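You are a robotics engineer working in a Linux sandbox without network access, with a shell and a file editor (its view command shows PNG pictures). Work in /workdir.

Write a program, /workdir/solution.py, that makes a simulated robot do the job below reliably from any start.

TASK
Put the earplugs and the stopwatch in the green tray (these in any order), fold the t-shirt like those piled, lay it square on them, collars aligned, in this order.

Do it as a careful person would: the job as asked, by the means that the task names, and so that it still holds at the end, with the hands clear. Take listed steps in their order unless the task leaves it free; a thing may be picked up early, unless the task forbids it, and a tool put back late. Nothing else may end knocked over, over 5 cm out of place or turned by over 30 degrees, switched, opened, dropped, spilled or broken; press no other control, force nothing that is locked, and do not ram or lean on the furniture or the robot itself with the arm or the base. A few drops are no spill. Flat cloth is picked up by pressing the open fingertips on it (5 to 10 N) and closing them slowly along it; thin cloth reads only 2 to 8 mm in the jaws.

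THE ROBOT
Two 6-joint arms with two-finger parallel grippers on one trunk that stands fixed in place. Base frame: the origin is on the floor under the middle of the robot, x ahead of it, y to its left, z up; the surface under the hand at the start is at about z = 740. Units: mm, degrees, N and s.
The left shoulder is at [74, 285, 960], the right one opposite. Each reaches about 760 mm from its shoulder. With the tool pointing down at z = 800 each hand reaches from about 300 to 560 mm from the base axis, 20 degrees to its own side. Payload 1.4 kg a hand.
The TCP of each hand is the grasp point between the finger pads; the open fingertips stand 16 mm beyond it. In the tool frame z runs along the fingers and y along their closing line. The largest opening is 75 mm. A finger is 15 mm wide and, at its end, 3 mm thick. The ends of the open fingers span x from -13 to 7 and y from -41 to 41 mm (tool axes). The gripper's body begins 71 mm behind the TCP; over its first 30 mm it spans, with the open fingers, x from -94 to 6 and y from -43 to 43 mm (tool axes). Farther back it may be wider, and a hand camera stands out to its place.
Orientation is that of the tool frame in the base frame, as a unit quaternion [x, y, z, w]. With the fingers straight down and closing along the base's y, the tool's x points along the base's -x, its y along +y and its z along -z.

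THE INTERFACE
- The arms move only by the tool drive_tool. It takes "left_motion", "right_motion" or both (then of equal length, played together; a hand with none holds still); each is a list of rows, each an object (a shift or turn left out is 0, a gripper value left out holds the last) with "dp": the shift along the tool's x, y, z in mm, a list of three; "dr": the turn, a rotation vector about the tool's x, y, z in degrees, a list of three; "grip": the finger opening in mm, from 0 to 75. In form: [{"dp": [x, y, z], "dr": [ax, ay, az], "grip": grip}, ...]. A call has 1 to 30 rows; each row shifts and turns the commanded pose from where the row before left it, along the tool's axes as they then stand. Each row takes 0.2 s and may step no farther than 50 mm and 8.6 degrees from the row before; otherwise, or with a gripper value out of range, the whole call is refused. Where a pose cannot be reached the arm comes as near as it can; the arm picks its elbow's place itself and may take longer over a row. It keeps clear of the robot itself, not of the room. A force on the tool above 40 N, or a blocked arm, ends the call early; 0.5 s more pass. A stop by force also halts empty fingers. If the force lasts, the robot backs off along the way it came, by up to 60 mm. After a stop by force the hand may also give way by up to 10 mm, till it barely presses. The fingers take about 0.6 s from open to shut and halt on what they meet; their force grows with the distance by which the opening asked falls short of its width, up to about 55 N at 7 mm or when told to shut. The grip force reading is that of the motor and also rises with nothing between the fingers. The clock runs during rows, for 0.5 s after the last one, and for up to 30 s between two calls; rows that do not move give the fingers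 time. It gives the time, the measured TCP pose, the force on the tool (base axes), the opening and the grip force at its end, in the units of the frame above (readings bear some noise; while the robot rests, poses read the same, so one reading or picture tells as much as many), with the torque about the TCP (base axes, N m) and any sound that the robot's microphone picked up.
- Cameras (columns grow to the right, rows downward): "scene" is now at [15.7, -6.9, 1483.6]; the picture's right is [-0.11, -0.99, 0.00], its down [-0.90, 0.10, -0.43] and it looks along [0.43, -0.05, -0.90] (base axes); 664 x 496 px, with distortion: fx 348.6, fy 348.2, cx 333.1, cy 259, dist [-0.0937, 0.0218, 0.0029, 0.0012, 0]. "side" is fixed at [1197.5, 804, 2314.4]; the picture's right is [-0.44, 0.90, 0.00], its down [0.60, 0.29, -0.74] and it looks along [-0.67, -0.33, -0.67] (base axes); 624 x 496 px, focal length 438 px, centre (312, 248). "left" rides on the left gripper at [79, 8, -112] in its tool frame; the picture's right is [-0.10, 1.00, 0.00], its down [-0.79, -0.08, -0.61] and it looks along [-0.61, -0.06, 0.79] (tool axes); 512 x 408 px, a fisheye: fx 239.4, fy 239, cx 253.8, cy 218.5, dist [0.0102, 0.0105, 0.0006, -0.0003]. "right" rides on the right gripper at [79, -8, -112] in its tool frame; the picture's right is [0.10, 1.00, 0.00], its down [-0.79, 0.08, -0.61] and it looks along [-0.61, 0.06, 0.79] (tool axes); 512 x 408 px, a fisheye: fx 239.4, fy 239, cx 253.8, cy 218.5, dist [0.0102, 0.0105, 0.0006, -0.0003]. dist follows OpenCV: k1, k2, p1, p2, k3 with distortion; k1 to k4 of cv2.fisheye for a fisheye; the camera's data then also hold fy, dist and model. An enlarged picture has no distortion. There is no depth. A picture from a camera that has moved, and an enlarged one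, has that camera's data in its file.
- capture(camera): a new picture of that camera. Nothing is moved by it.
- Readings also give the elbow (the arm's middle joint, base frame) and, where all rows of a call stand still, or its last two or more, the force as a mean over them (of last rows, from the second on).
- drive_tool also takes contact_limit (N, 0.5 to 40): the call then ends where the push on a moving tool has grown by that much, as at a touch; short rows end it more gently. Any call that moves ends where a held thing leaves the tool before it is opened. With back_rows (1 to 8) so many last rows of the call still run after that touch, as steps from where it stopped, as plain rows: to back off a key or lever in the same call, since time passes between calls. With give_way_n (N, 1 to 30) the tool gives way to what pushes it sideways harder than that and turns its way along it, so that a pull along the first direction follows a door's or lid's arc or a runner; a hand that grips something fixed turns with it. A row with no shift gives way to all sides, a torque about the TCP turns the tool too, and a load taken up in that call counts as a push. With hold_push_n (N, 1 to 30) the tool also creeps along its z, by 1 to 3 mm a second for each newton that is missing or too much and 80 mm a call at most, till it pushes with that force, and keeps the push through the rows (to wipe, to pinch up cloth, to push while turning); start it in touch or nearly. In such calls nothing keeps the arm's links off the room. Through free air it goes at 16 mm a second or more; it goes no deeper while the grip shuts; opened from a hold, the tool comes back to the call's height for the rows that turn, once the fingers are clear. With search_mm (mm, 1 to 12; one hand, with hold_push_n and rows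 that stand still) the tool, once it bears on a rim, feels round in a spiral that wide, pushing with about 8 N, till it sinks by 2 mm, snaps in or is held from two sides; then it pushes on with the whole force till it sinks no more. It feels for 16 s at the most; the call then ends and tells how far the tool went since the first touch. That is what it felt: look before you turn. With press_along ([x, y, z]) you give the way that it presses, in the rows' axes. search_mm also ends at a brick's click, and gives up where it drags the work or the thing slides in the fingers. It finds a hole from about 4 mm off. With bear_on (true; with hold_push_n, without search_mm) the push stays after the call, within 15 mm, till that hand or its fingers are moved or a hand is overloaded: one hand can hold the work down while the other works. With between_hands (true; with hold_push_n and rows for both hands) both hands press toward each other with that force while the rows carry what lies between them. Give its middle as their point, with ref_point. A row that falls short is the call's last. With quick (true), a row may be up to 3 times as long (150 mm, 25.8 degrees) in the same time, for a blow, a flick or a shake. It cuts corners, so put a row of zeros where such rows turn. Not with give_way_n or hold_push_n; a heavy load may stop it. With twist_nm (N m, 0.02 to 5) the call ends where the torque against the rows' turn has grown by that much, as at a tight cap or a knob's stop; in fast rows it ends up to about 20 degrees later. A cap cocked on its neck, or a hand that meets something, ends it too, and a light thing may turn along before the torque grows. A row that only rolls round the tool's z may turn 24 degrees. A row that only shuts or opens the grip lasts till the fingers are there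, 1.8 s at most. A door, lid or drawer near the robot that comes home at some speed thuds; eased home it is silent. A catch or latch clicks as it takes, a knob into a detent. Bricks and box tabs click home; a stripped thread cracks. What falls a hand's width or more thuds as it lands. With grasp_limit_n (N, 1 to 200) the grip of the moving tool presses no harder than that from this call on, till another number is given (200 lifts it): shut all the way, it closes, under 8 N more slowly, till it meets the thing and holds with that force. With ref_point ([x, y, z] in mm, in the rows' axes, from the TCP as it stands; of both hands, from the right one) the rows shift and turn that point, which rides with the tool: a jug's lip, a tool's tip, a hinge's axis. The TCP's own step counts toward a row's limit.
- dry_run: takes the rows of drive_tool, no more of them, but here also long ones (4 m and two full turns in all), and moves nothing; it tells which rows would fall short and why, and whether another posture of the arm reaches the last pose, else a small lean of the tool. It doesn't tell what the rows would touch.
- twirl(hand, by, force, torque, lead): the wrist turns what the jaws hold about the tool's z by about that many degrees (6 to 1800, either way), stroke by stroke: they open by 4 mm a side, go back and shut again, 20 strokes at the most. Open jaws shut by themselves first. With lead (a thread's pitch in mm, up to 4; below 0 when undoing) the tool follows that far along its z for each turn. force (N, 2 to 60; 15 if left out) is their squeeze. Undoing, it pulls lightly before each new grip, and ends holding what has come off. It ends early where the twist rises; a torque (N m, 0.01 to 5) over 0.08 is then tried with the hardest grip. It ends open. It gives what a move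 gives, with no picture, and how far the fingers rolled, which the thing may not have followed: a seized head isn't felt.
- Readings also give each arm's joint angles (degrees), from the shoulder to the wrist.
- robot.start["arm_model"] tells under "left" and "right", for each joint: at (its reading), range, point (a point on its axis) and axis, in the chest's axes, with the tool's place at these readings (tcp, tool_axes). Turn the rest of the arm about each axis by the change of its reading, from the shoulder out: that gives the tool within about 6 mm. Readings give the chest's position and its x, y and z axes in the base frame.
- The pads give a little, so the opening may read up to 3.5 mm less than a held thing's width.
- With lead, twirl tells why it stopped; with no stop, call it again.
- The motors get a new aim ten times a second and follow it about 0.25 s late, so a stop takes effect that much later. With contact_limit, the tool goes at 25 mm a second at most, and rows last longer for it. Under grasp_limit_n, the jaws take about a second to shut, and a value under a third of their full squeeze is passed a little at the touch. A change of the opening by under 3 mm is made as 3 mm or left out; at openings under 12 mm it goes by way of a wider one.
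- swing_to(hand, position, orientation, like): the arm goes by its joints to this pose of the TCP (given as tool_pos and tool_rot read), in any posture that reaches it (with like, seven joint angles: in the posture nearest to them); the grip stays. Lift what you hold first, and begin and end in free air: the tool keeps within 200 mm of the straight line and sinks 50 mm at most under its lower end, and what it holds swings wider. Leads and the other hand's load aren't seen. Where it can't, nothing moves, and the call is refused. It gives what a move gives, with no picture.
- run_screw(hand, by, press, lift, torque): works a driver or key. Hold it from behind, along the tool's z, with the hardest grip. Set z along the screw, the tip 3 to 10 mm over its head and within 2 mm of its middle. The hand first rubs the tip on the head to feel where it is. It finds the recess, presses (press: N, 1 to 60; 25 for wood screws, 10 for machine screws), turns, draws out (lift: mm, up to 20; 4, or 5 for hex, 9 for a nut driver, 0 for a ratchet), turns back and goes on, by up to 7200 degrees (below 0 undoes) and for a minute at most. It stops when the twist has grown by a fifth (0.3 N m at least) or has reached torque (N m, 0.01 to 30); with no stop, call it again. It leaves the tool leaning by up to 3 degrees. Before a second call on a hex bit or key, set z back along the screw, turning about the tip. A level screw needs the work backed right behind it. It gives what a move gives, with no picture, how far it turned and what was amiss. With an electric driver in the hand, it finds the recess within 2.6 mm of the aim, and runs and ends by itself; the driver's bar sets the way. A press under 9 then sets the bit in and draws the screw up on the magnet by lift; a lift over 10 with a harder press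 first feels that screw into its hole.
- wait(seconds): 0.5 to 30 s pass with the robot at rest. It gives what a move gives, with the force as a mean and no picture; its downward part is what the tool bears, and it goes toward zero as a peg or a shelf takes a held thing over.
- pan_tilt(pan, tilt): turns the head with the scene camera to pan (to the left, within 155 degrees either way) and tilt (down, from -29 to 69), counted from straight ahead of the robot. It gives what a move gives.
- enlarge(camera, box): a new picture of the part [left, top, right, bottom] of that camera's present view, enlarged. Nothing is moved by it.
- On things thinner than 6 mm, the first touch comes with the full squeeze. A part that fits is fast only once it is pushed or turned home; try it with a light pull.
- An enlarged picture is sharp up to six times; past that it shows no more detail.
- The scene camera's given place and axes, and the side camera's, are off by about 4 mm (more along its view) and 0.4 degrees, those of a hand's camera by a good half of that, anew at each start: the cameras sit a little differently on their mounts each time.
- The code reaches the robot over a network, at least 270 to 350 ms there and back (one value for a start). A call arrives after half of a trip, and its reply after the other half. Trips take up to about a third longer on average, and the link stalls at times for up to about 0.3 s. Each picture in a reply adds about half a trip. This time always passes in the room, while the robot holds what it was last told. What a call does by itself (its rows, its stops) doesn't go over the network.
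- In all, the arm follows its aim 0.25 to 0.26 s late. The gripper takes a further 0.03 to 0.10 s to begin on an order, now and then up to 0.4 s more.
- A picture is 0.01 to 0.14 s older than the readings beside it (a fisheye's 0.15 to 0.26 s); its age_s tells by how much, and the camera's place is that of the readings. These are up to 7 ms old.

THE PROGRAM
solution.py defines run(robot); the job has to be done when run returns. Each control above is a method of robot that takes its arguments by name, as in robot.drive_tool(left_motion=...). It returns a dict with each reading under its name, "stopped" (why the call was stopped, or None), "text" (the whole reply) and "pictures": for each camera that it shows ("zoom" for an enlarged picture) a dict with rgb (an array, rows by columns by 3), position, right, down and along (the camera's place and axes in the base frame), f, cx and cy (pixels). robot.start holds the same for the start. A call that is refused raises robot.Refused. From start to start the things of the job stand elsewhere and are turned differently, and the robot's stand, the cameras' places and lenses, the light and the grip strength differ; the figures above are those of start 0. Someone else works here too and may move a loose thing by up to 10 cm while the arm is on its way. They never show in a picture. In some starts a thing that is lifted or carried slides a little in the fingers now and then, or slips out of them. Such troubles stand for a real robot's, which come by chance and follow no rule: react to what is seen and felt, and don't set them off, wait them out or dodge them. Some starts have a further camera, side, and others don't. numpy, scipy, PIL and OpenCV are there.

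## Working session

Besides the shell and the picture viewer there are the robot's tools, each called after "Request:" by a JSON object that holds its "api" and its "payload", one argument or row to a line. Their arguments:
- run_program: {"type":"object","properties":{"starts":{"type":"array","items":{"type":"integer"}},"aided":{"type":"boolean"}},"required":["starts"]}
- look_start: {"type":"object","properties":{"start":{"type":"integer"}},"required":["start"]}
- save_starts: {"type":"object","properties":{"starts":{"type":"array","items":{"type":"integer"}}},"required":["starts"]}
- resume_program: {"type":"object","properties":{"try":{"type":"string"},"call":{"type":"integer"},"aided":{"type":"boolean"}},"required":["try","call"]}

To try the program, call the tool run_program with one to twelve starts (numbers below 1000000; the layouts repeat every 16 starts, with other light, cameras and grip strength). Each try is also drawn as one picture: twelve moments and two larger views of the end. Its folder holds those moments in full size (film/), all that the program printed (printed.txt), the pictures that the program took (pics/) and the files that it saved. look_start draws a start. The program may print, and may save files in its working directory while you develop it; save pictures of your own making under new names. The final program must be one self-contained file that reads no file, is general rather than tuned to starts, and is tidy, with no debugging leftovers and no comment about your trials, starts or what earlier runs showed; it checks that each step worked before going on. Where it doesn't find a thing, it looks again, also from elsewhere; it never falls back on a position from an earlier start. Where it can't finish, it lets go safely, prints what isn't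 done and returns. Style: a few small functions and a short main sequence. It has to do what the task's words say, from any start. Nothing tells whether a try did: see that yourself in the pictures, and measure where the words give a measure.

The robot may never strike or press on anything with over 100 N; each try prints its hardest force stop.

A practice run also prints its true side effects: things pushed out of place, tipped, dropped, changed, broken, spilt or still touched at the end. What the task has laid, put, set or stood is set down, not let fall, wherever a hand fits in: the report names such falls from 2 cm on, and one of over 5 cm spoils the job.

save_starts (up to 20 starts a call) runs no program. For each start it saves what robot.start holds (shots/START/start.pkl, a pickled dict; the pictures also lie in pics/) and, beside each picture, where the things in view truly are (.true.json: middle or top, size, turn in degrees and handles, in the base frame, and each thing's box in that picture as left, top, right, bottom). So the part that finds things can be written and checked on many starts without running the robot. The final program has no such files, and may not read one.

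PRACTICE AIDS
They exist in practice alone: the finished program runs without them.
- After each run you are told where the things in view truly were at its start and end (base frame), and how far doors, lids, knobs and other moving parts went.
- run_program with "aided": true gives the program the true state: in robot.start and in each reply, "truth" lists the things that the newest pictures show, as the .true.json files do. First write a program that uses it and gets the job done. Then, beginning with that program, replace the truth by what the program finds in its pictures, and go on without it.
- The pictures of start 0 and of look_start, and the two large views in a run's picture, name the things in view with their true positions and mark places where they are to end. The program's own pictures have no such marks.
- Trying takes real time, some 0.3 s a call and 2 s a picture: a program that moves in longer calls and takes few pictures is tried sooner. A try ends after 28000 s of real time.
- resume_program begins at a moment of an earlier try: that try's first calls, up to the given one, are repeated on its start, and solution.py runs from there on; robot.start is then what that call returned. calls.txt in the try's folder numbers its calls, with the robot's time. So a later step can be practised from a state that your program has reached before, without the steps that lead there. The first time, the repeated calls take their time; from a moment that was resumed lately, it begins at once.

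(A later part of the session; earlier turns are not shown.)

View /workdir/view/a.png

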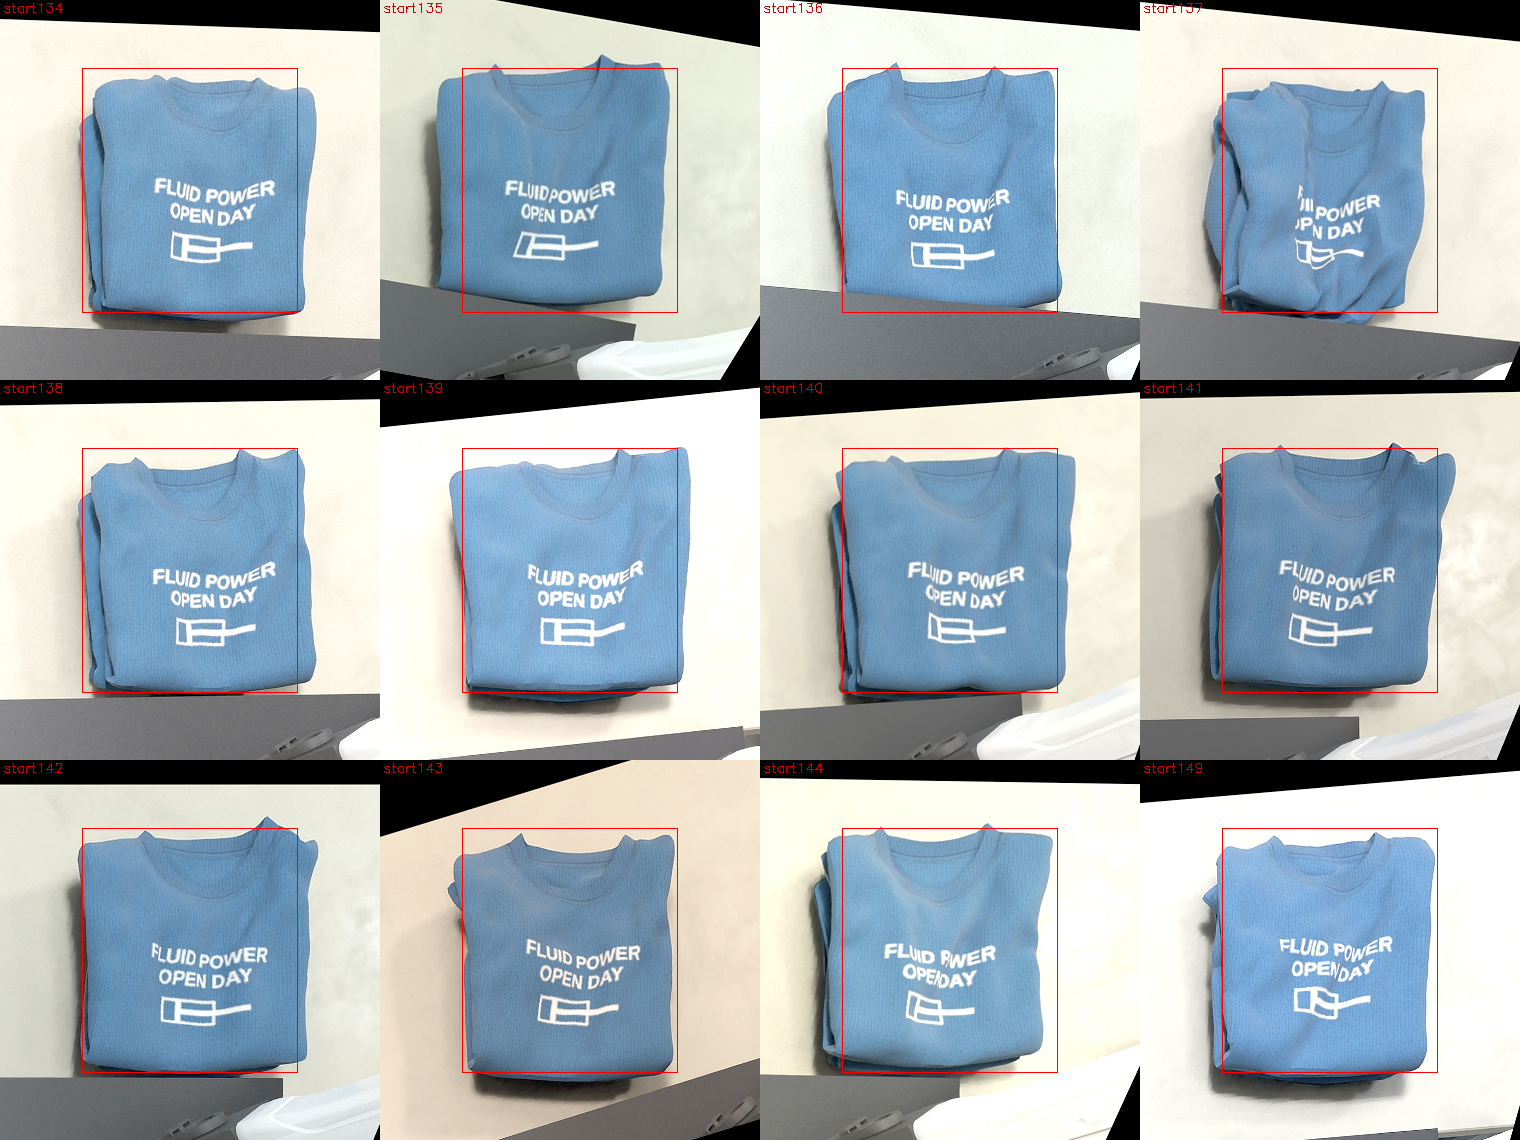

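```bash
cd /workdir/dev; cat f/4_cloth.py
```

```text
# ---------------------------------------------------------------- handling cloth

HALF_WIDTH = 104  # from the shirt's middle line to each lengthwise fold
ROLL = np.eye(6)[5]  # a slight roll keeps a row from waiting for the fingers


def stances(held, outs, yaws, opening):
    """Orientations with level fingertips and well bent elbows that face about yaws, or else close along outs."""
    twist, lean = (grid.ravel() for grid in np.meshgrid(np.arange(-180., 180, 4), np.arange(-60., 61, 2)))
    askew = abs(twist if yaws else (twist + 90) % 180 - 90)
    rots, beside = {}, None
    for hand in 2 * list(held):
        options = tool((yaws[hand] if yaws else heading(outs[hand]) - 90) + twist, lean)
        q, price = strain(hand, held[hand] + outs[hand] * opening / 4, options, sink=28, beside=beside)
        best = np.argmin(price + np.hypot(3 * askew, lean) + .05 * abs(q[:, 5]) + 1.5 * np.maximum(55 - q[:, 2], 0))
        rots[hand], beside = options[best], q[best] if len(held) == 2 else None
    return rots


def close_on(arms, at, hands, opening, stack):
    """Presses the open fingertips on the cloth and closes them slowly. at(hand, height, gap) gives the joint angles."""
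    def pressed(force, gap=opening, roll=0):
        q = {h: at(h, 0, gap) for h in hands}
        return {h: landed[h] + q[h] + share * bearing(h, q[h], force) + roll * ROLL for h in hands}

    for share in (1, .85, .7):
        arms.go(*[{**{h: at(h, z + stack) for h in hands}, 'step': 30, 'grip': opening} for z in (60, 28)])
        arms.go({**{h: arms.steered(h, at(h, 16 + stack)) for h in hands}, 'rows': 2})
        landed = {h: arms.steered(h, at(h, -3)) - at(h, 0) for h in hands}
        if arms.go(*[{**pressed(force), 'rows': 2} for force in (0, 3, 8)], {'rows': 1}):
            break
    gaps = [*np.linspace(opening, 13, int(opening / 7) + 1)[1:], 0, 0, 0]
    if not arms.go(*[{**pressed(8, max(gap - 4, 6), .3 * (-1) ** i), 'grip': gap} for i, gap in enumerate(gaps)]):
        arms.go({**pressed(3, 6), 'grip': 0, 'rows': 4})


def pinch(arms, outline, held, outs, opening, yaws=None, sweep=0, stack=0, least=1):
    """Pinches an edge: one fingertip presses on held, the other comes in from the side outs. Gives the hands' errors.

    The inner fingertip stands higher by stack and stays in place if sweep is 1. A hand whose grip reads less than
    least tries again, deeper in and on a stack also steeper, and its entry in held follows.
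    """
    hands, rots = list(held), stances(held, outs, yaws, opening)
    spots = {h: held[h] + outs[h] * opening / 2 for h in hands}
    arms.travel(postures({h: spots[h] + UP * 90 for h in hands}, rots), grip=opening)
    level, trust = (CLOTH + 11, .7) if stack else (CLOTH + 2, 1)
    errors = {h: trust * hand_error(arms, h, outline, level) for h in hands}
    touch = {h: spots[h] - errors[h][:3] + UP * (1 + 9 * abs(rots[h][2, 0]) + stack / 3) for h in hands}
    for h in hands:
        beside = solve(other(h), touch[other(h)], rots[other(h)]) if len(hands) == 2 else None
        righted = turn(-.7 * errors[h][3:]) @ rots[h]
        rots[h] = nearest(h, touch[h], righted, level=True, opening=opening, sink=28, margin=3, beside=beside)

    def at(h, z, gap=opening):
        tilt = turn(left_of(outs[h]), np.degrees(np.arcsin(stack / max(gap, 22))))
        return solve(h, touch[h] + UP * z - outs[h] * sweep * (opening - gap) / 2, tilt @ rots[h])

    close_on(arms, at, hands, opening, stack)
    for deeper in (5, 5, 5) if stack else (9, 7):
        weak = [h for h in hands if arms.gap(h) < least]
        if not weak:
            break
        arms.go(*[{**{h: arms.steered(h, at(h, 4, gap)) for h in weak}, 'grip': gap, 'rows': 2}
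                  for gap in (16, opening / 2, opening)])
        for h in weak:
            touch[h], held[h] = touch[h] - outs[h] * deeper, held[h] - outs[h] * deeper
            rots[h] = turn(left_of(outs[h]), 5 if stack else 0) @ rots[h]
        close_on(arms, at, weak, opening, stack)
    check_grip(arms, {h: [touch[h] + UP * 10] for h in hands})
    return {h: errors[h][:3] for h in hands}


def check_grip(arms, ways):
    """If one of the hands holds no cloth, they go back down their ways, let go and park."""
    if any(arms.gap(hand) <= .6 for hand in ways):
        arms.follow({h: way[::-1] for h, way in ways.items()}, step=25)
        release(arms, {h: SIDES[h] * Y * 12 for h in ways})
        arms.park(ways)
        raise Missed


def release(arms, aways, opening=35, rise=10):
    """Opens the fingers on the laid cloth, draws each hand off along its way and lifts it."""
    tips = {h: arms.pose(h)[0] for h in aways}
    ways = {h: [tips[h] + away + UP * rise, tips[h] + 1.3 * away + UP * 90] for h, away in aways.items()}
    off, up = arms.path(ways, opening=opening)
    loose = {h: arms.aim[h] + .5 * ROLL for h in aways}
    arms.go({**loose, 'grip': 16, 'rows': 2}, {**off, 'grip': opening, 'step': 18}, up)


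def arc(start, end, height, count=8):
    t = np.radians(np.linspace(0, 180, count + 1)[1:])[:, None]
    return start + (end - start) * (1 - np.cos(t)) / 2 + UP * height * np.sin(t)


def abreast(way, across, errors):
    """The ways of two hands that go on either side of a middle way."""
    return {h: np.array(way) + side * np.array(across) - errors[h] for h, side in SIDES.items()}


# ---------------------------------------------------------------- folding

def draw_near(arms, outline, hem, u, sweep=0):
    """Draws the shirt by its hem toward the robot, so that the hands reach the collar."""
    v = left_of(u)
    outs = {h: side * v for h, side in SIDES.items()}
    held = {h: rim(outline, u, outs[h], hem @ u + 52) - outs[h] * 22 for h in SIDES}
    errors = pinch(arms, outline, held, outs, 40, dict.fromkeys(SIDES, heading(u)), sweep)
    middle, across = (held['left'] + held['right']) / 2, (held['left'] - held['right']) / 2 + 20 * (1 - sweep) * v
    way = [middle + UP * 12, middle + UP * 14 - u * (hem[0] - PLATE_FRONT - 21)]
    arms.follow(abreast(way, across, errors), step=20)
    release(arms, {h: outs[h] * 10 for h in SIDES})
    arms.park(SIDES)


def fold_sleeve(arms, hand, outline, flat):
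    """Turns one side of the shirt over onto its back, by the cuff."""
    side = SIDES[hand]
    w = side * left_of(flat.u)
    out, cuff = unit(heading(w) + 28 * side), extreme(GRID[outline], .26 * flat.u + w)
    held = cuff + side * left_of(out) * 24 - out * 24
    error = pinch(arms, with_hem(outline, flat), {hand: held}, {hand: out}, 40)[hand]
    flap = (held - cuff) @ w + flat.span - HALF_WIDTH
    way = arc(held + out * 20, held - w * (2 * flap - 5) + flat.u * 11 + UP * 18, .52 * flap - 9)
    arms.follow({hand: way - error}, end={hand: turn(UP, -45 * side) @ arms.pose(hand)[1]})
    release(arms, {hand: 0 * w}, rise=25)
    arms.park([hand])


def fold_corner(arms, hand, outline, flat, corner, line):
    """Turns in a corner of the hem that hasn't come along with the sleeve."""
    u = flat.u
    w = SIDES[hand] * left_of(u)
    held = rim(outline, u, w, max(corner @ u + 14, np.array([PLATE_FRONT + 64, corner[1], 0]) @ u)) - w * 22
    error = pinch(arms, with_hem(outline, flat), {hand: held}, {hand: w}, 40)[hand]
    along = max(flat.hem @ u + 30, np.array([PLATE_FRONT + 62, flat.hem[1], 0]) @ u)
    end = at_z(u * along + w * (line - 63), CLOTH + 18)
    arms.follow({hand: arc(held + w * 20, end, 45, 6) - error})
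    release(arms, {hand: 0 * w}, rise=25)
    arms.park([hand])


def fold_side(arms, hand, outline, flat, pile):
    """Folds one side in, till its edge is straight. Gives the new outline."""
    u = flat.u
    w = SIDES[hand] * left_of(u)
    for _ in range(4):
        points = GRID[outline]
        line = np.median([rim(outline, u, w, flat.hem @ u + along) @ w for along in range(280, 460, 20)])
        corner = extreme(points[points @ u[:2] < flat.hem @ u + 170], w)
        with suppress(Missed):
            if line - flat.hem @ w > HALF_WIDTH + 55:
                fold_sleeve(arms, hand, outline, flat)
            elif corner @ w - line > 22:
                fold_corner(arms, hand, outline, flat, corner, line)
            else:
                break
        outline = find_shirt(arms, pile)
    return outline


def fold_collar(arms, outline, top, u, pile):
    """Lifts the strip by its shoulders and turns it over, so that the collar lands on the hem."""
    v, yaw, down = left_of(u), heading(u), 35
    outs = {h: unit(yaw + side * 55) for h, side in SIDES.items()}
    held = {h: rim(outline, u, side * v, top @ u - down) - side * v * 27 for h, side in SIDES.items()}
    yaws = {h: yaw - side * 35 for h, side in SIDES.items()}
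    errors = pinch(arms, outline, held, outs, 46, yaws, sweep=.8, least=1.6)
    middle, across = (held['left'] + held['right']) / 2, v * ((held['left'] - held['right']) @ v / 2 + 4)
    flap, high = SHIRT_LENGTH / 2 - down + 7, 88

    def inward(twist, lean, toward):
        return {h: leaning(yaw - side * twist, lean, yaw - side * toward) for h, side in SIDES.items()}

    def lying():
        seen = np.any(cloth_patches(arms.look(*SHIRT_PLACE), pile, CLOTH + 2), 0)
        return seen, -end_line(seen, middle, -u)

    def over(places):
        hinge = at_z(u * (max(hem, PLATE_FRONT + 51) + down - 19 + flap) + v * (middle @ v + shift))
        return abreast([hinge + u * x + UP * z for x, z in places], across, {h: .6 * errors[h] for h in SIDES})

    up = abreast([middle + u * x + UP * z for x, z in ((5, 20), (25, 70), (45, 125))], across, errors)
    arms.follow(up, end=inward(65, 55, 60), step=30)
    check_grip(arms, up)
    seen, hem = lying()
    shift = np.clip(np.mean([rim(seen, u, side * v, hem + 40) @ v for side in (1, -1)]) - middle @ v, -28, 28)
    slope = np.arcsin(high / flap)
    arms.follow(over([(130, 85), (80, 75), (30, 72), (-20, 75)]), end=inward(105, 62, 90), step=30)
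    check_grip(arms, up)
    flat_hands = inward(112, 46, 100)
    taut = [(-70, 85), (-115, high + 2), (-155, high + 8), (-flap * np.cos(slope), high + 8)]
    arms.follow(over(taut), end=flat_hands, step=30)
    slid = np.clip(hem - lying()[1], 0, 50)
    hem -= slid
    slopes = slope * np.array([1.1 if slid > 8 else .9, .66, .33, 0])
    arms.follow(over([(-flap * np.cos(t), max(24, 8 + flap * np.sin(t))) for t in slopes]), end=flat_hands, step=25)
    release(arms, {h: side * v * 12 - u * 18 for h, side in SIDES.items()}, 36, 5)
    arms.park(SIDES)


def fold_in_half(arms, outline, pile):
    """Folds the strip in half, after drawing it nearer if a shoulder lies at the end of a hand's reach."""
    for _ in range(5):
        top, u, _ = long_axis(outline, X, .1, .88)
        far = max(distance(top + side * HALF_WIDTH * left_of(u), BASE[h]) for h, side in SIDES.items())
        hem = top - u * SHIRT_LENGTH
        with suppress(Missed):
            if far > REACH - 72 and hem[0] > PLATE_FRONT + 33:
                draw_near(arms, outline, hem, u, sweep=.8)
            else:
                fold_collar(arms, outline, top, u, pile)
        outline = find_shirt(arms, pile)
        if np.ptp(GRID[outline] @ u[:2]) < .75 * SHIRT_LENGTH:
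            return
    raise Unfinished('the shirt does not stay folded in half')


def fold_shirt(arms, pile):
    """Folds the face-down shirt: both sides onto its back, then in half."""
    for tries_left in (2, 1, 0):
        outline = find_shirt(arms, pile)
        flat = flat_frame(outline)
        if flat.hem[0] <= PLATE_FRONT + 41 or not tries_left:
            break
        with suppress(Missed):
            draw_near(arms, outline, flat.hem, flat.u)
    for hand in SIDES:
        outline = fold_side(arms, hand, outline, flat, pile)
    if long_axis(outline, X, .1, .88)[2] > pile.width + 70:
        raise Unfinished('the sides do not stay folded')
    fold_in_half(arms, outline, pile)


# ---------------------------------------------------------------- laying it on the pile

def folded(arms, pile):
    """The folded shirt's outline and box. Its print lies toward the fold, away from the collar."""
    def spot(pic):
        patch = next(iter(cloth_patches(pic, pile, CLOTH + 11)), None)
        printed = None if patch is None else morph(solid(patch), cv2.MORPH_ERODE, 8) & ~patch
        if printed is not None and printed.sum() > 50:
            return solid(patch), packet(solid(patch), heading(GRID[solid(patch)].mean(0) - GRID[printed].mean(0)))

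    return search(arms, 'front of the folded t-shirt', spot, SHIRT_PLACE)


def swing_round(arms, outline, shirt):
    """Tows the folded shirt by its fold through a half circle, so that its collar points away from the robot."""
    u, lead, radius, last = -shirt.u, 150, 45, 205
    v = left_of(u)
    held = rim(outline, v, u, shirt.middle @ v) - u * 36
    error = pinch(arms, outline, {'left': held}, {'left': u}, 50, {'left': heading(u) - 100}, sweep=.7, stack=4)['left']
    axle = held - u * lead
    lane = np.clip(OBSTACLES[TRAY.name][0][1] - 375, axle[1], max(axle[1], 70))
    entry = at_z([PLATE_FRONT + 124 + lead, lane])
    poses = [(axle + (entry - axle) * share, heading(u)) for share in (0, .5, 1)]
    poses += [(entry + v * radius + unit(t - 90) * radius, t) for t in np.linspace(heading(u), last, 10)[1:]]
    poses += [(poses[-1][0] + unit(float(last)) * 30 + Y * 10, last)]
    way = [p + unit(float(t)) * lead + UP * 8 - error for p, t in poses]
    likes = []
    for tip, (_, t) in zip(way, poses):
        out, far = heading(tip - BASE['left']), distance(tip, BASE['left'])
        likes.append(leaning(min(t - 95, out + 106), np.clip((far - 420) / 5, 0, 35), out))
    arms.follow({'left': way}, likes={'left': likes}, step=25)
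    release(arms, {'left': -X * 5}, 40, 20)
    arms.park(['left'])


def carry(arms, outline, shirt, pile):
    """Takes both halves at the sides near the collar, lets the shirt hang, and lays it on the pile fold first."""
    u, v, to, last = shirt.u, left_of(shirt.u), pile.u, left_of(pile.u)
    outs = {h: side * v for h, side in SIDES.items()}
    rims = {h: rim(outline, u, outs[h], shirt.middle @ u + shirt.length / 2 - 64) for h in SIDES}
    bite = np.clip(((rims['left'] - rims['right']) @ v - 114) / 2, 44, 62)
    held = {h: rims[h] - outs[h] * bite for h in SIDES}
    errors = pinch(arms, outline, held, outs, bite + 12, dict.fromkeys(SIDES, heading(u)), sweep=1, stack=5, least=5.6)
    middle, half = (held['left'] + held['right']) / 2, (held['left'] - held['right']) @ v / 2 + 6
    hang = (middle - shirt.middle) @ u + shirt.length / 2
    end = pile.middle + to * (hang - shirt.length / 2 + 6) + last * ((middle - shirt.middle) @ v / 2 - 5)
    aloft = {h: errors[h] * [1, 1, .3] - UP * 12 * (h == 'left') for h in SIDES}  # the stretched left arm sags
    too_far = np.linalg.norm(end + last * half + UP * 8 - aloft['left'] - BASE['left']) - REACH
    end += max(too_far, 0) * (Y - X / 3)
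    slack = np.interp(too_far, (-170, 0), (3, 10))  # hands that roll outward have to part to keep the cloth taut

    def outward(pitch, left, right):
        rolls = {'left': -left, 'right': right}
        return {h: turn(UP, heading(to)) @ turn(X, rolls[h]) @ tool(0, pitch) for h in SIDES}

    def curve(foot, ahead, shares):
        return [foot - ahead * hang * x + UP * (hang * z + 20) for x, z in shares]

    lift = curve(middle, u, ((0, 0), (.12, .3), (.3, .58), (.5, .85), (.6, 1.2)))
    arms.follow(abreast(lift, v * half, errors), step=40)
    check_grip(arms, abreast(lift, v * half, errors))
    above = end - to * (hang - 5) + UP * (hang + 25)
    above += to * max(0, PLATE_FRONT + 28 + half * abs(last[0]) - above[0])
    shares = np.array([.15, .3, .45, .6, .8, .97, 1])
    over = [lift[-1] + (above - lift[-1]) * [share ** 3, share, share] + UP * 30 * (share < 1) for share in shares]
    swing = (heading(to) - heading(u)) * np.minimum(1, 1.5 * shares)
    across = (half + slack * shares[:, None]) * unit(heading(v) + swing)
    ways = abreast(over, across, aloft)
    arms.go(*arms.path(ways, end=outward(10, 35, 12), step=30), {'rows': 3})
    droop = {h: ways[h][-1][2] - arms.pose(h)[0][2] for h in SIDES}
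    levelling = np.outer([1, 1, .7, .4, 0, 0], UP * np.clip(droop['left'] - droop['right'], -16, 16) / 2)
    lay = curve(end, to, ((.88, .88), (.74, .76), (.55, .6), (.36, .41), (.17, .2), (0, 0)))
    arms.follow(abreast(lay, (half + slack) * last + levelling, aloft), end=outward(25, 45, 25), step=30)
    release(arms, {'left': last * 30}, 34, 4 + 14 * abs(arms.pose('left')[1][2, 1]))
    release(arms, {'right': -last * 30}, 40, 4)
    arms.park(SIDES)


def lies_square(arms, pile):
    """Whether the pile is still about as large, and in the same place, with the shirt on it."""
    pic = arms.look(pile.middle, (200, 200))
    seen = patches(solid(blue(plan(pic, PILE_TOP + 14))) & solid(blue(plan(pic, CLOTH + 12))), 20000)
    if not seen:
        return False
    top = packet(seen[0], heading(pile.u))
    return distance(top.middle, pile.middle) <= 25 and top.length <= pile.length + 25 and top.width <= pile.width + 40


def lay_on_pile(arms, pile):
    """Turns the folded shirt the way the piled ones lie, lays it on them and checks how it has landed."""
    for _ in range(5):
        outline, shirt = folded(arms, pile)
        with suppress(Missed):
            if abs(heading(shirt.u)) > 125:
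                swing_round(arms, outline, shirt)
                continue
            pile = find_pile(arms)
            carry(arms, outline, shirt, pile)
            if not cloth_patches(arms.look(*SHIRT_PLACE), pile, CLOTH + 2, 20000):
                break
    else:
        raise Unfinished('the shirt is still on the table')
    if not lies_square(arms, pile):
        raise Unfinished('the shirt does not lie square on the pile')


# ---------------------------------------------------------------- the job

STEPS = (('put the earplugs and the stopwatch in the tray', stow_things),
         ('fold the t-shirt', fold_shirt),
         ('lay it square on the pile', lay_on_pile))


def run(robot):
    arms, to_do = Arms(robot), list(STEPS)
    try:
        arms.clear_view()
        pile = find_pile(arms)
        while to_do:
            to_do[0][1](arms, pile)
            to_do.pop(0)
    except Exception as trouble:
        print(f'Stopped: {trouble}. Not done: {"; ".join(name for name, _ in to_do)}.')
        arms.let_go()
```

```bash
cd /workdir/dev; cat mont.py; python mont.py 040 4 380 137:150,160,164,169,170,183,184,185,187,188,206,207; tail -45 ../runs/040_start137/calls.txt | cut -c1-200
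```

```text
import sys, cv2, numpy as np, glob
def mont(ims, cols, w, labels=None, out='/workdir/view/a.png'):
    h = int(w * .8); T = []
    for i, im in enumerate(ims):
        k = min(w / im.shape[1], h / im.shape[0]); im = cv2.resize(im, None, fx=k, fy=k, interpolation=cv2.INTER_AREA if k < 1 else cv2.INTER_CUBIC)
        t = np.zeros((h, w, 3), np.uint8); t[:im.shape[0], :im.shape[1]] = im[:h, :w]
        if labels: cv2.putText(t, labels[i], (3, 14), 0, .5, (0, 0, 255), 1)
        T.append(t)
    while len(T) % cols: T.append(T[0] * 0)
    cv2.imwrite(out, np.vstack([np.hstack(T[i:i + cols]) for i in range(0, len(T), cols)]))
if __name__ == '__main__':
    run, cols, w = sys.argv[1], int(sys.argv[2]), int(sys.argv[3]); ims, L = [], []
    for a in sys.argv[4:]:
        s, ns = a.split(':')
        for n in ns.split(','):
            f = glob.glob(f'/workdir/runs/{run}_start{s}/pics/{int(n):03d}_*.png')[0]; ims.append(cv2.imread(f)); L.append(f'{s}:{n}')
    mont(ims, cols, w, L)
128 260.6 s drive_tool
129 263.3 s drive_tool
130 266.5 s drive_tool
131 266.8 s enlarge
132 270.2 s drive_tool
133 273.1 s drive_tool
134 273.4 s enlarge
135 276.7 s drive_tool
136 279.1 s drive_tool
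137 284.6 s drive_tool
138 284.9 s enlarge
139 285.5 s enlarge
140 291.1 s drive_tool
141 291.4 s capture
142 293.1 s drive_tool
143 294.4 s drive_tool
144 296.7 s drive_tool
145 299.6 s drive_tool
146 306.8 s drive_tool
147 309.4 s drive_tool
148 311.8 s drive_tool
149 315.4 s drive_tool
150 315.8 s enlarge
151 317.0 s enlarge
152 317.8 s enlarge
153 323.7 s drive_tool
154 324.0 s capture
155 324.6 s capture
156 326.4 s drive_tool
157 327.6 s drive_tool
158 329.9 s drive_tool
159 333.0 s drive_tool
160 335.2 s drive_tool
161 337.3 s drive_tool
162 338.5 s drive_tool
163 340.8 s drive_tool
164 343.9 s drive_tool
165 347.5 s drive_tool
166 353.9 s drive_tool
167 357.8 s drive_tool
168 360.3 s drive_tool
169 362.8 s drive_tool
170 368.5 s drive_tool
171 368.8 s enlarge
172 369.4 s enlarge
```

View /workdir/view/a.png

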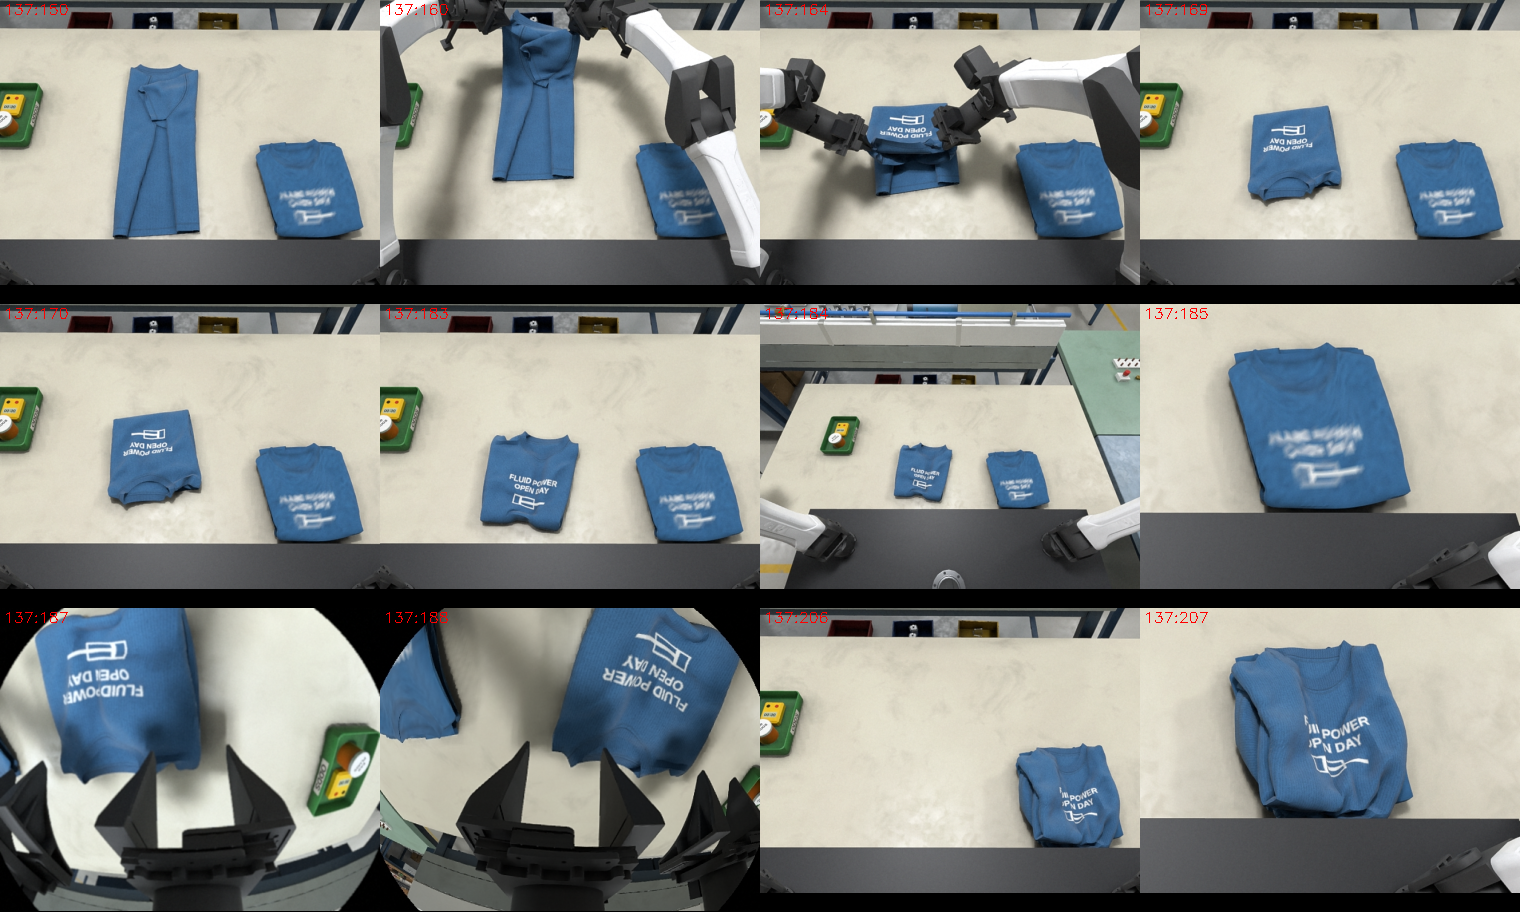

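View /workdir/runs/040_start137/film.png

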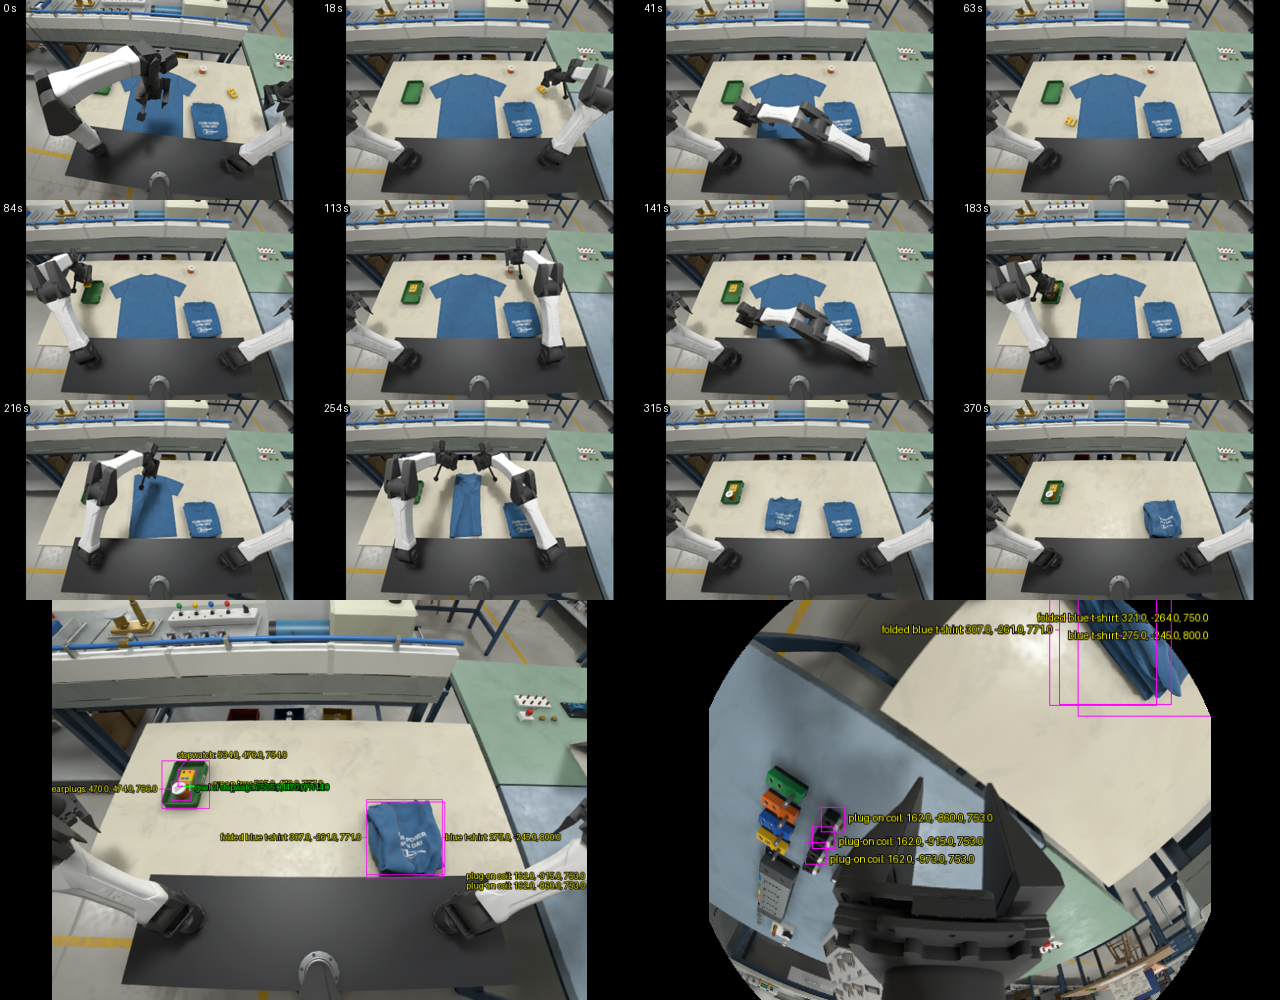

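```bash
cd /workdir/dev; python mont.py 040 3 520 137:164,169,183,187,188,207; cat lay.py; cat f/9_debug.py; cat mkr.sh
```

```text
import sys, json, glob, re, numpy as np
from dbg import m
for run in sys.argv[1:]:
  for d in sorted(glob.glob(f'/workdir/runs/{run}_start*'), key=lambda d: int(d.split('start')[-1])):
    L = json.load(open(d + '/log.json')); txt = open(d + '/printed.txt').read()
    est = [float(x) for x in re.findall(r'pile (\S+)', txt)[-1].split(',')]; R = m.turn(m.UP, est[2]); c = np.array([*est[:2], 783])
    E = [e for e in L if e['tag'].startswith('carry')]
    if len(E) < 6: continue
    out = []
    for l, r in (E[-4:-2], E[-2:]):
        P = [(m.forward(e['h'], np.array(e[k]))[0][0] - c) @ R for e in (l, r) for k in ('aim', 'q')]
        out.append('L %-12s R %-12s mid %3.0f (aim %3.0f) el %2.0f' % (m.ints(P[1]), m.ints(P[3]), (P[1] + P[3])[1] / 2, (P[0] + P[2])[1] / 2, l['q'][2]))
    print(d.split('start')[-1], '%.0f' % est[1], ' || '.join(out))


# ======== practice only
import json, sys, traceback
LOG = []
def tell(m):
    z = m[:, 2]
    return 'y%.0f l%.0f t%.0f' % (np.degrees(np.arctan2(-m[0, 1], m[1, 1])), np.degrees(np.arccos(-z[2].clip(-1, 1))), heading(z))
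def ints(v): return ','.join(str(int(round(x))) for x in np.ravel(v))
def wrap(owner, name, after=None, before=None):
    get, put = (owner.get, owner.__setitem__) if isinstance(owner, dict) else (lambda n: getattr(owner, n), lambda n, f: setattr(owner, n, f))
    old = get(name)
    def new(*a, **k):
        if before: before(*a, **k)
        r = old(*a, **k)
        if after: after(r, *a, **k)
        return r
    put(name, new)
def callers():
    return '<'.join([f.name for f in traceback.extract_stack()[::-1] if f.name not in ('new', 'callers', 'went', 'go', 'follow', '<genexpr>', '<lambda>')][:2])
def went(ok, a, *stations, **k):
    if not ok: print('STOP', callers(), str(a.last['stopped'])[:90], 'reach' * ('out of reach' in a.last['text']), end=' | ')
    if a.last.get('sound') or a.last.get('sounds') or 'thud' in a.last['text']: print('SOUND', callers(), end=' ')
    for h in SIDES:
        if any(h in s for s in stations):
            LOG.append(dict(tag=callers(), h=h, t=a.last['time_s'], aim=a.aim[h].tolist(), q=a.joints(h).tolist(), F=a.last[h + '_force'], gap=a.gap(h), grip=a.last[h + '_grasp_force']))
    json.dump(LOG, open('log.json', 'w'))
wrap(Arms, 'go', went)
G = globals()
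def located(r, pic, thing, near=None):
    if near and pic.get('model') == 'fisheye': print('see', r and ints(r.foot - near.foot) + ('' if thing is EARPLUGS else '/%.0f' % r.yaw), end=' ')
def took(r, a, hand, thing, spot, goal):
    print('|', hand[0], thing.name[:4], ints(spot.foot[:2]), r and ints(r[0][1:]) + '>' + ints(r[1][1:]), 'gap', a.gap(hand), end=' ')
    if r: print('off', ints((a.pose(hand)[0] - hold_pose(hand, thing, *r[0])[0]) @ turn(UP, heading(r[0].foot - BASE[hand]))), end=' ')
def put(r, a, hand, hold, grip):
    print('put', ints(hold.foot), 'off', ints(a.pose(hand)[0] - held_pose(hand, hold, grip)[0]), 'F', ints(a.last[hand + '_force'][2]))
wrap(G, 'locate', located); wrap(G, 'take', took); wrap(G, 'set_down', put)
wrap(G, 'bring', lambda r, a, hand, *x: r or print('LOST', a.gap(hand)))
wrap(G, 'hand_error', lambda r, *x: r.any() or print('NOREG', end=' '))
wrap(G, 'pinch', lambda r, a, *x, **k: print(callers().split('<')[0][5:], *[a.gap(h) for h in r], *([ints(e) for e in r.values()] if k.get('stack') == 5 else []), end=' '))
wrap(G, 'release', before=lambda a, aways, *x, **k: [print('end', h[0], a.gap(h), end=' ') for h in aways if a.gap(h) < 2])
wrap(G, 'fold_collar', before=lambda a, outline, top, *x: print('strip', ints([*top[:2], long_axis(outline, X, .1, .88)[2]]), end=' '))
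wrap(G, 'packet', lambda r, *x: print('\npacket', ints([*r.middle[:2], heading(r.u), r.length, r.width]), end=' '))
wrap(G, 'find_pile', lambda r, *x: print('pile', ints([*r.middle[:2], heading(r.u), r.width]), end=' '))
_run = run
def run(robot):
    try:
        _run(robot)
    except Exception:
        print('Error', traceback.format_exc()[-500:])

wrap(G, 'close_on', lambda r, a, at, hands, *x: print('[' + ' '.join(h[0] + str(a.gap(h)) for h in hands) + ']', end=' ') if any(a.gap(h) < (5.6 if x[1] == 5 else 2.2) for h in hands) else None)


TRUTH = []
def noted(r, a, *x):
    pass
class Spy:
    def __init__(self, robot): self.r, self.start = robot, robot.start; self.note('start', robot.start)
    def note(self, name, r):
        if isinstance(r, dict) and r.get('truth') and (name in ('start', 'enlarge', 'capture')):
            TRUTH.append(dict(name=name, tag=[f.name for f in traceback.extract_stack() if f.name in G][1:], t=r.get('time_s'), truth=r['truth']))
            json.dump(TRUTH, open('truth.json', 'w'), default=lambda o: np.asarray(o).tolist())
    def __getattr__(self, name):
        def call(**k):
            r = getattr(self.r, name)(**k); self.note(name, r); return r
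        return call
_run2 = run
def run(robot):
    _run2(Spy(robot))
cd /workdir/dev; cat f/1_arm.py f/2_see.py f/3_things.py f/4_cloth.py resume_lay.py f/9_debug.py > ../solution.py
```

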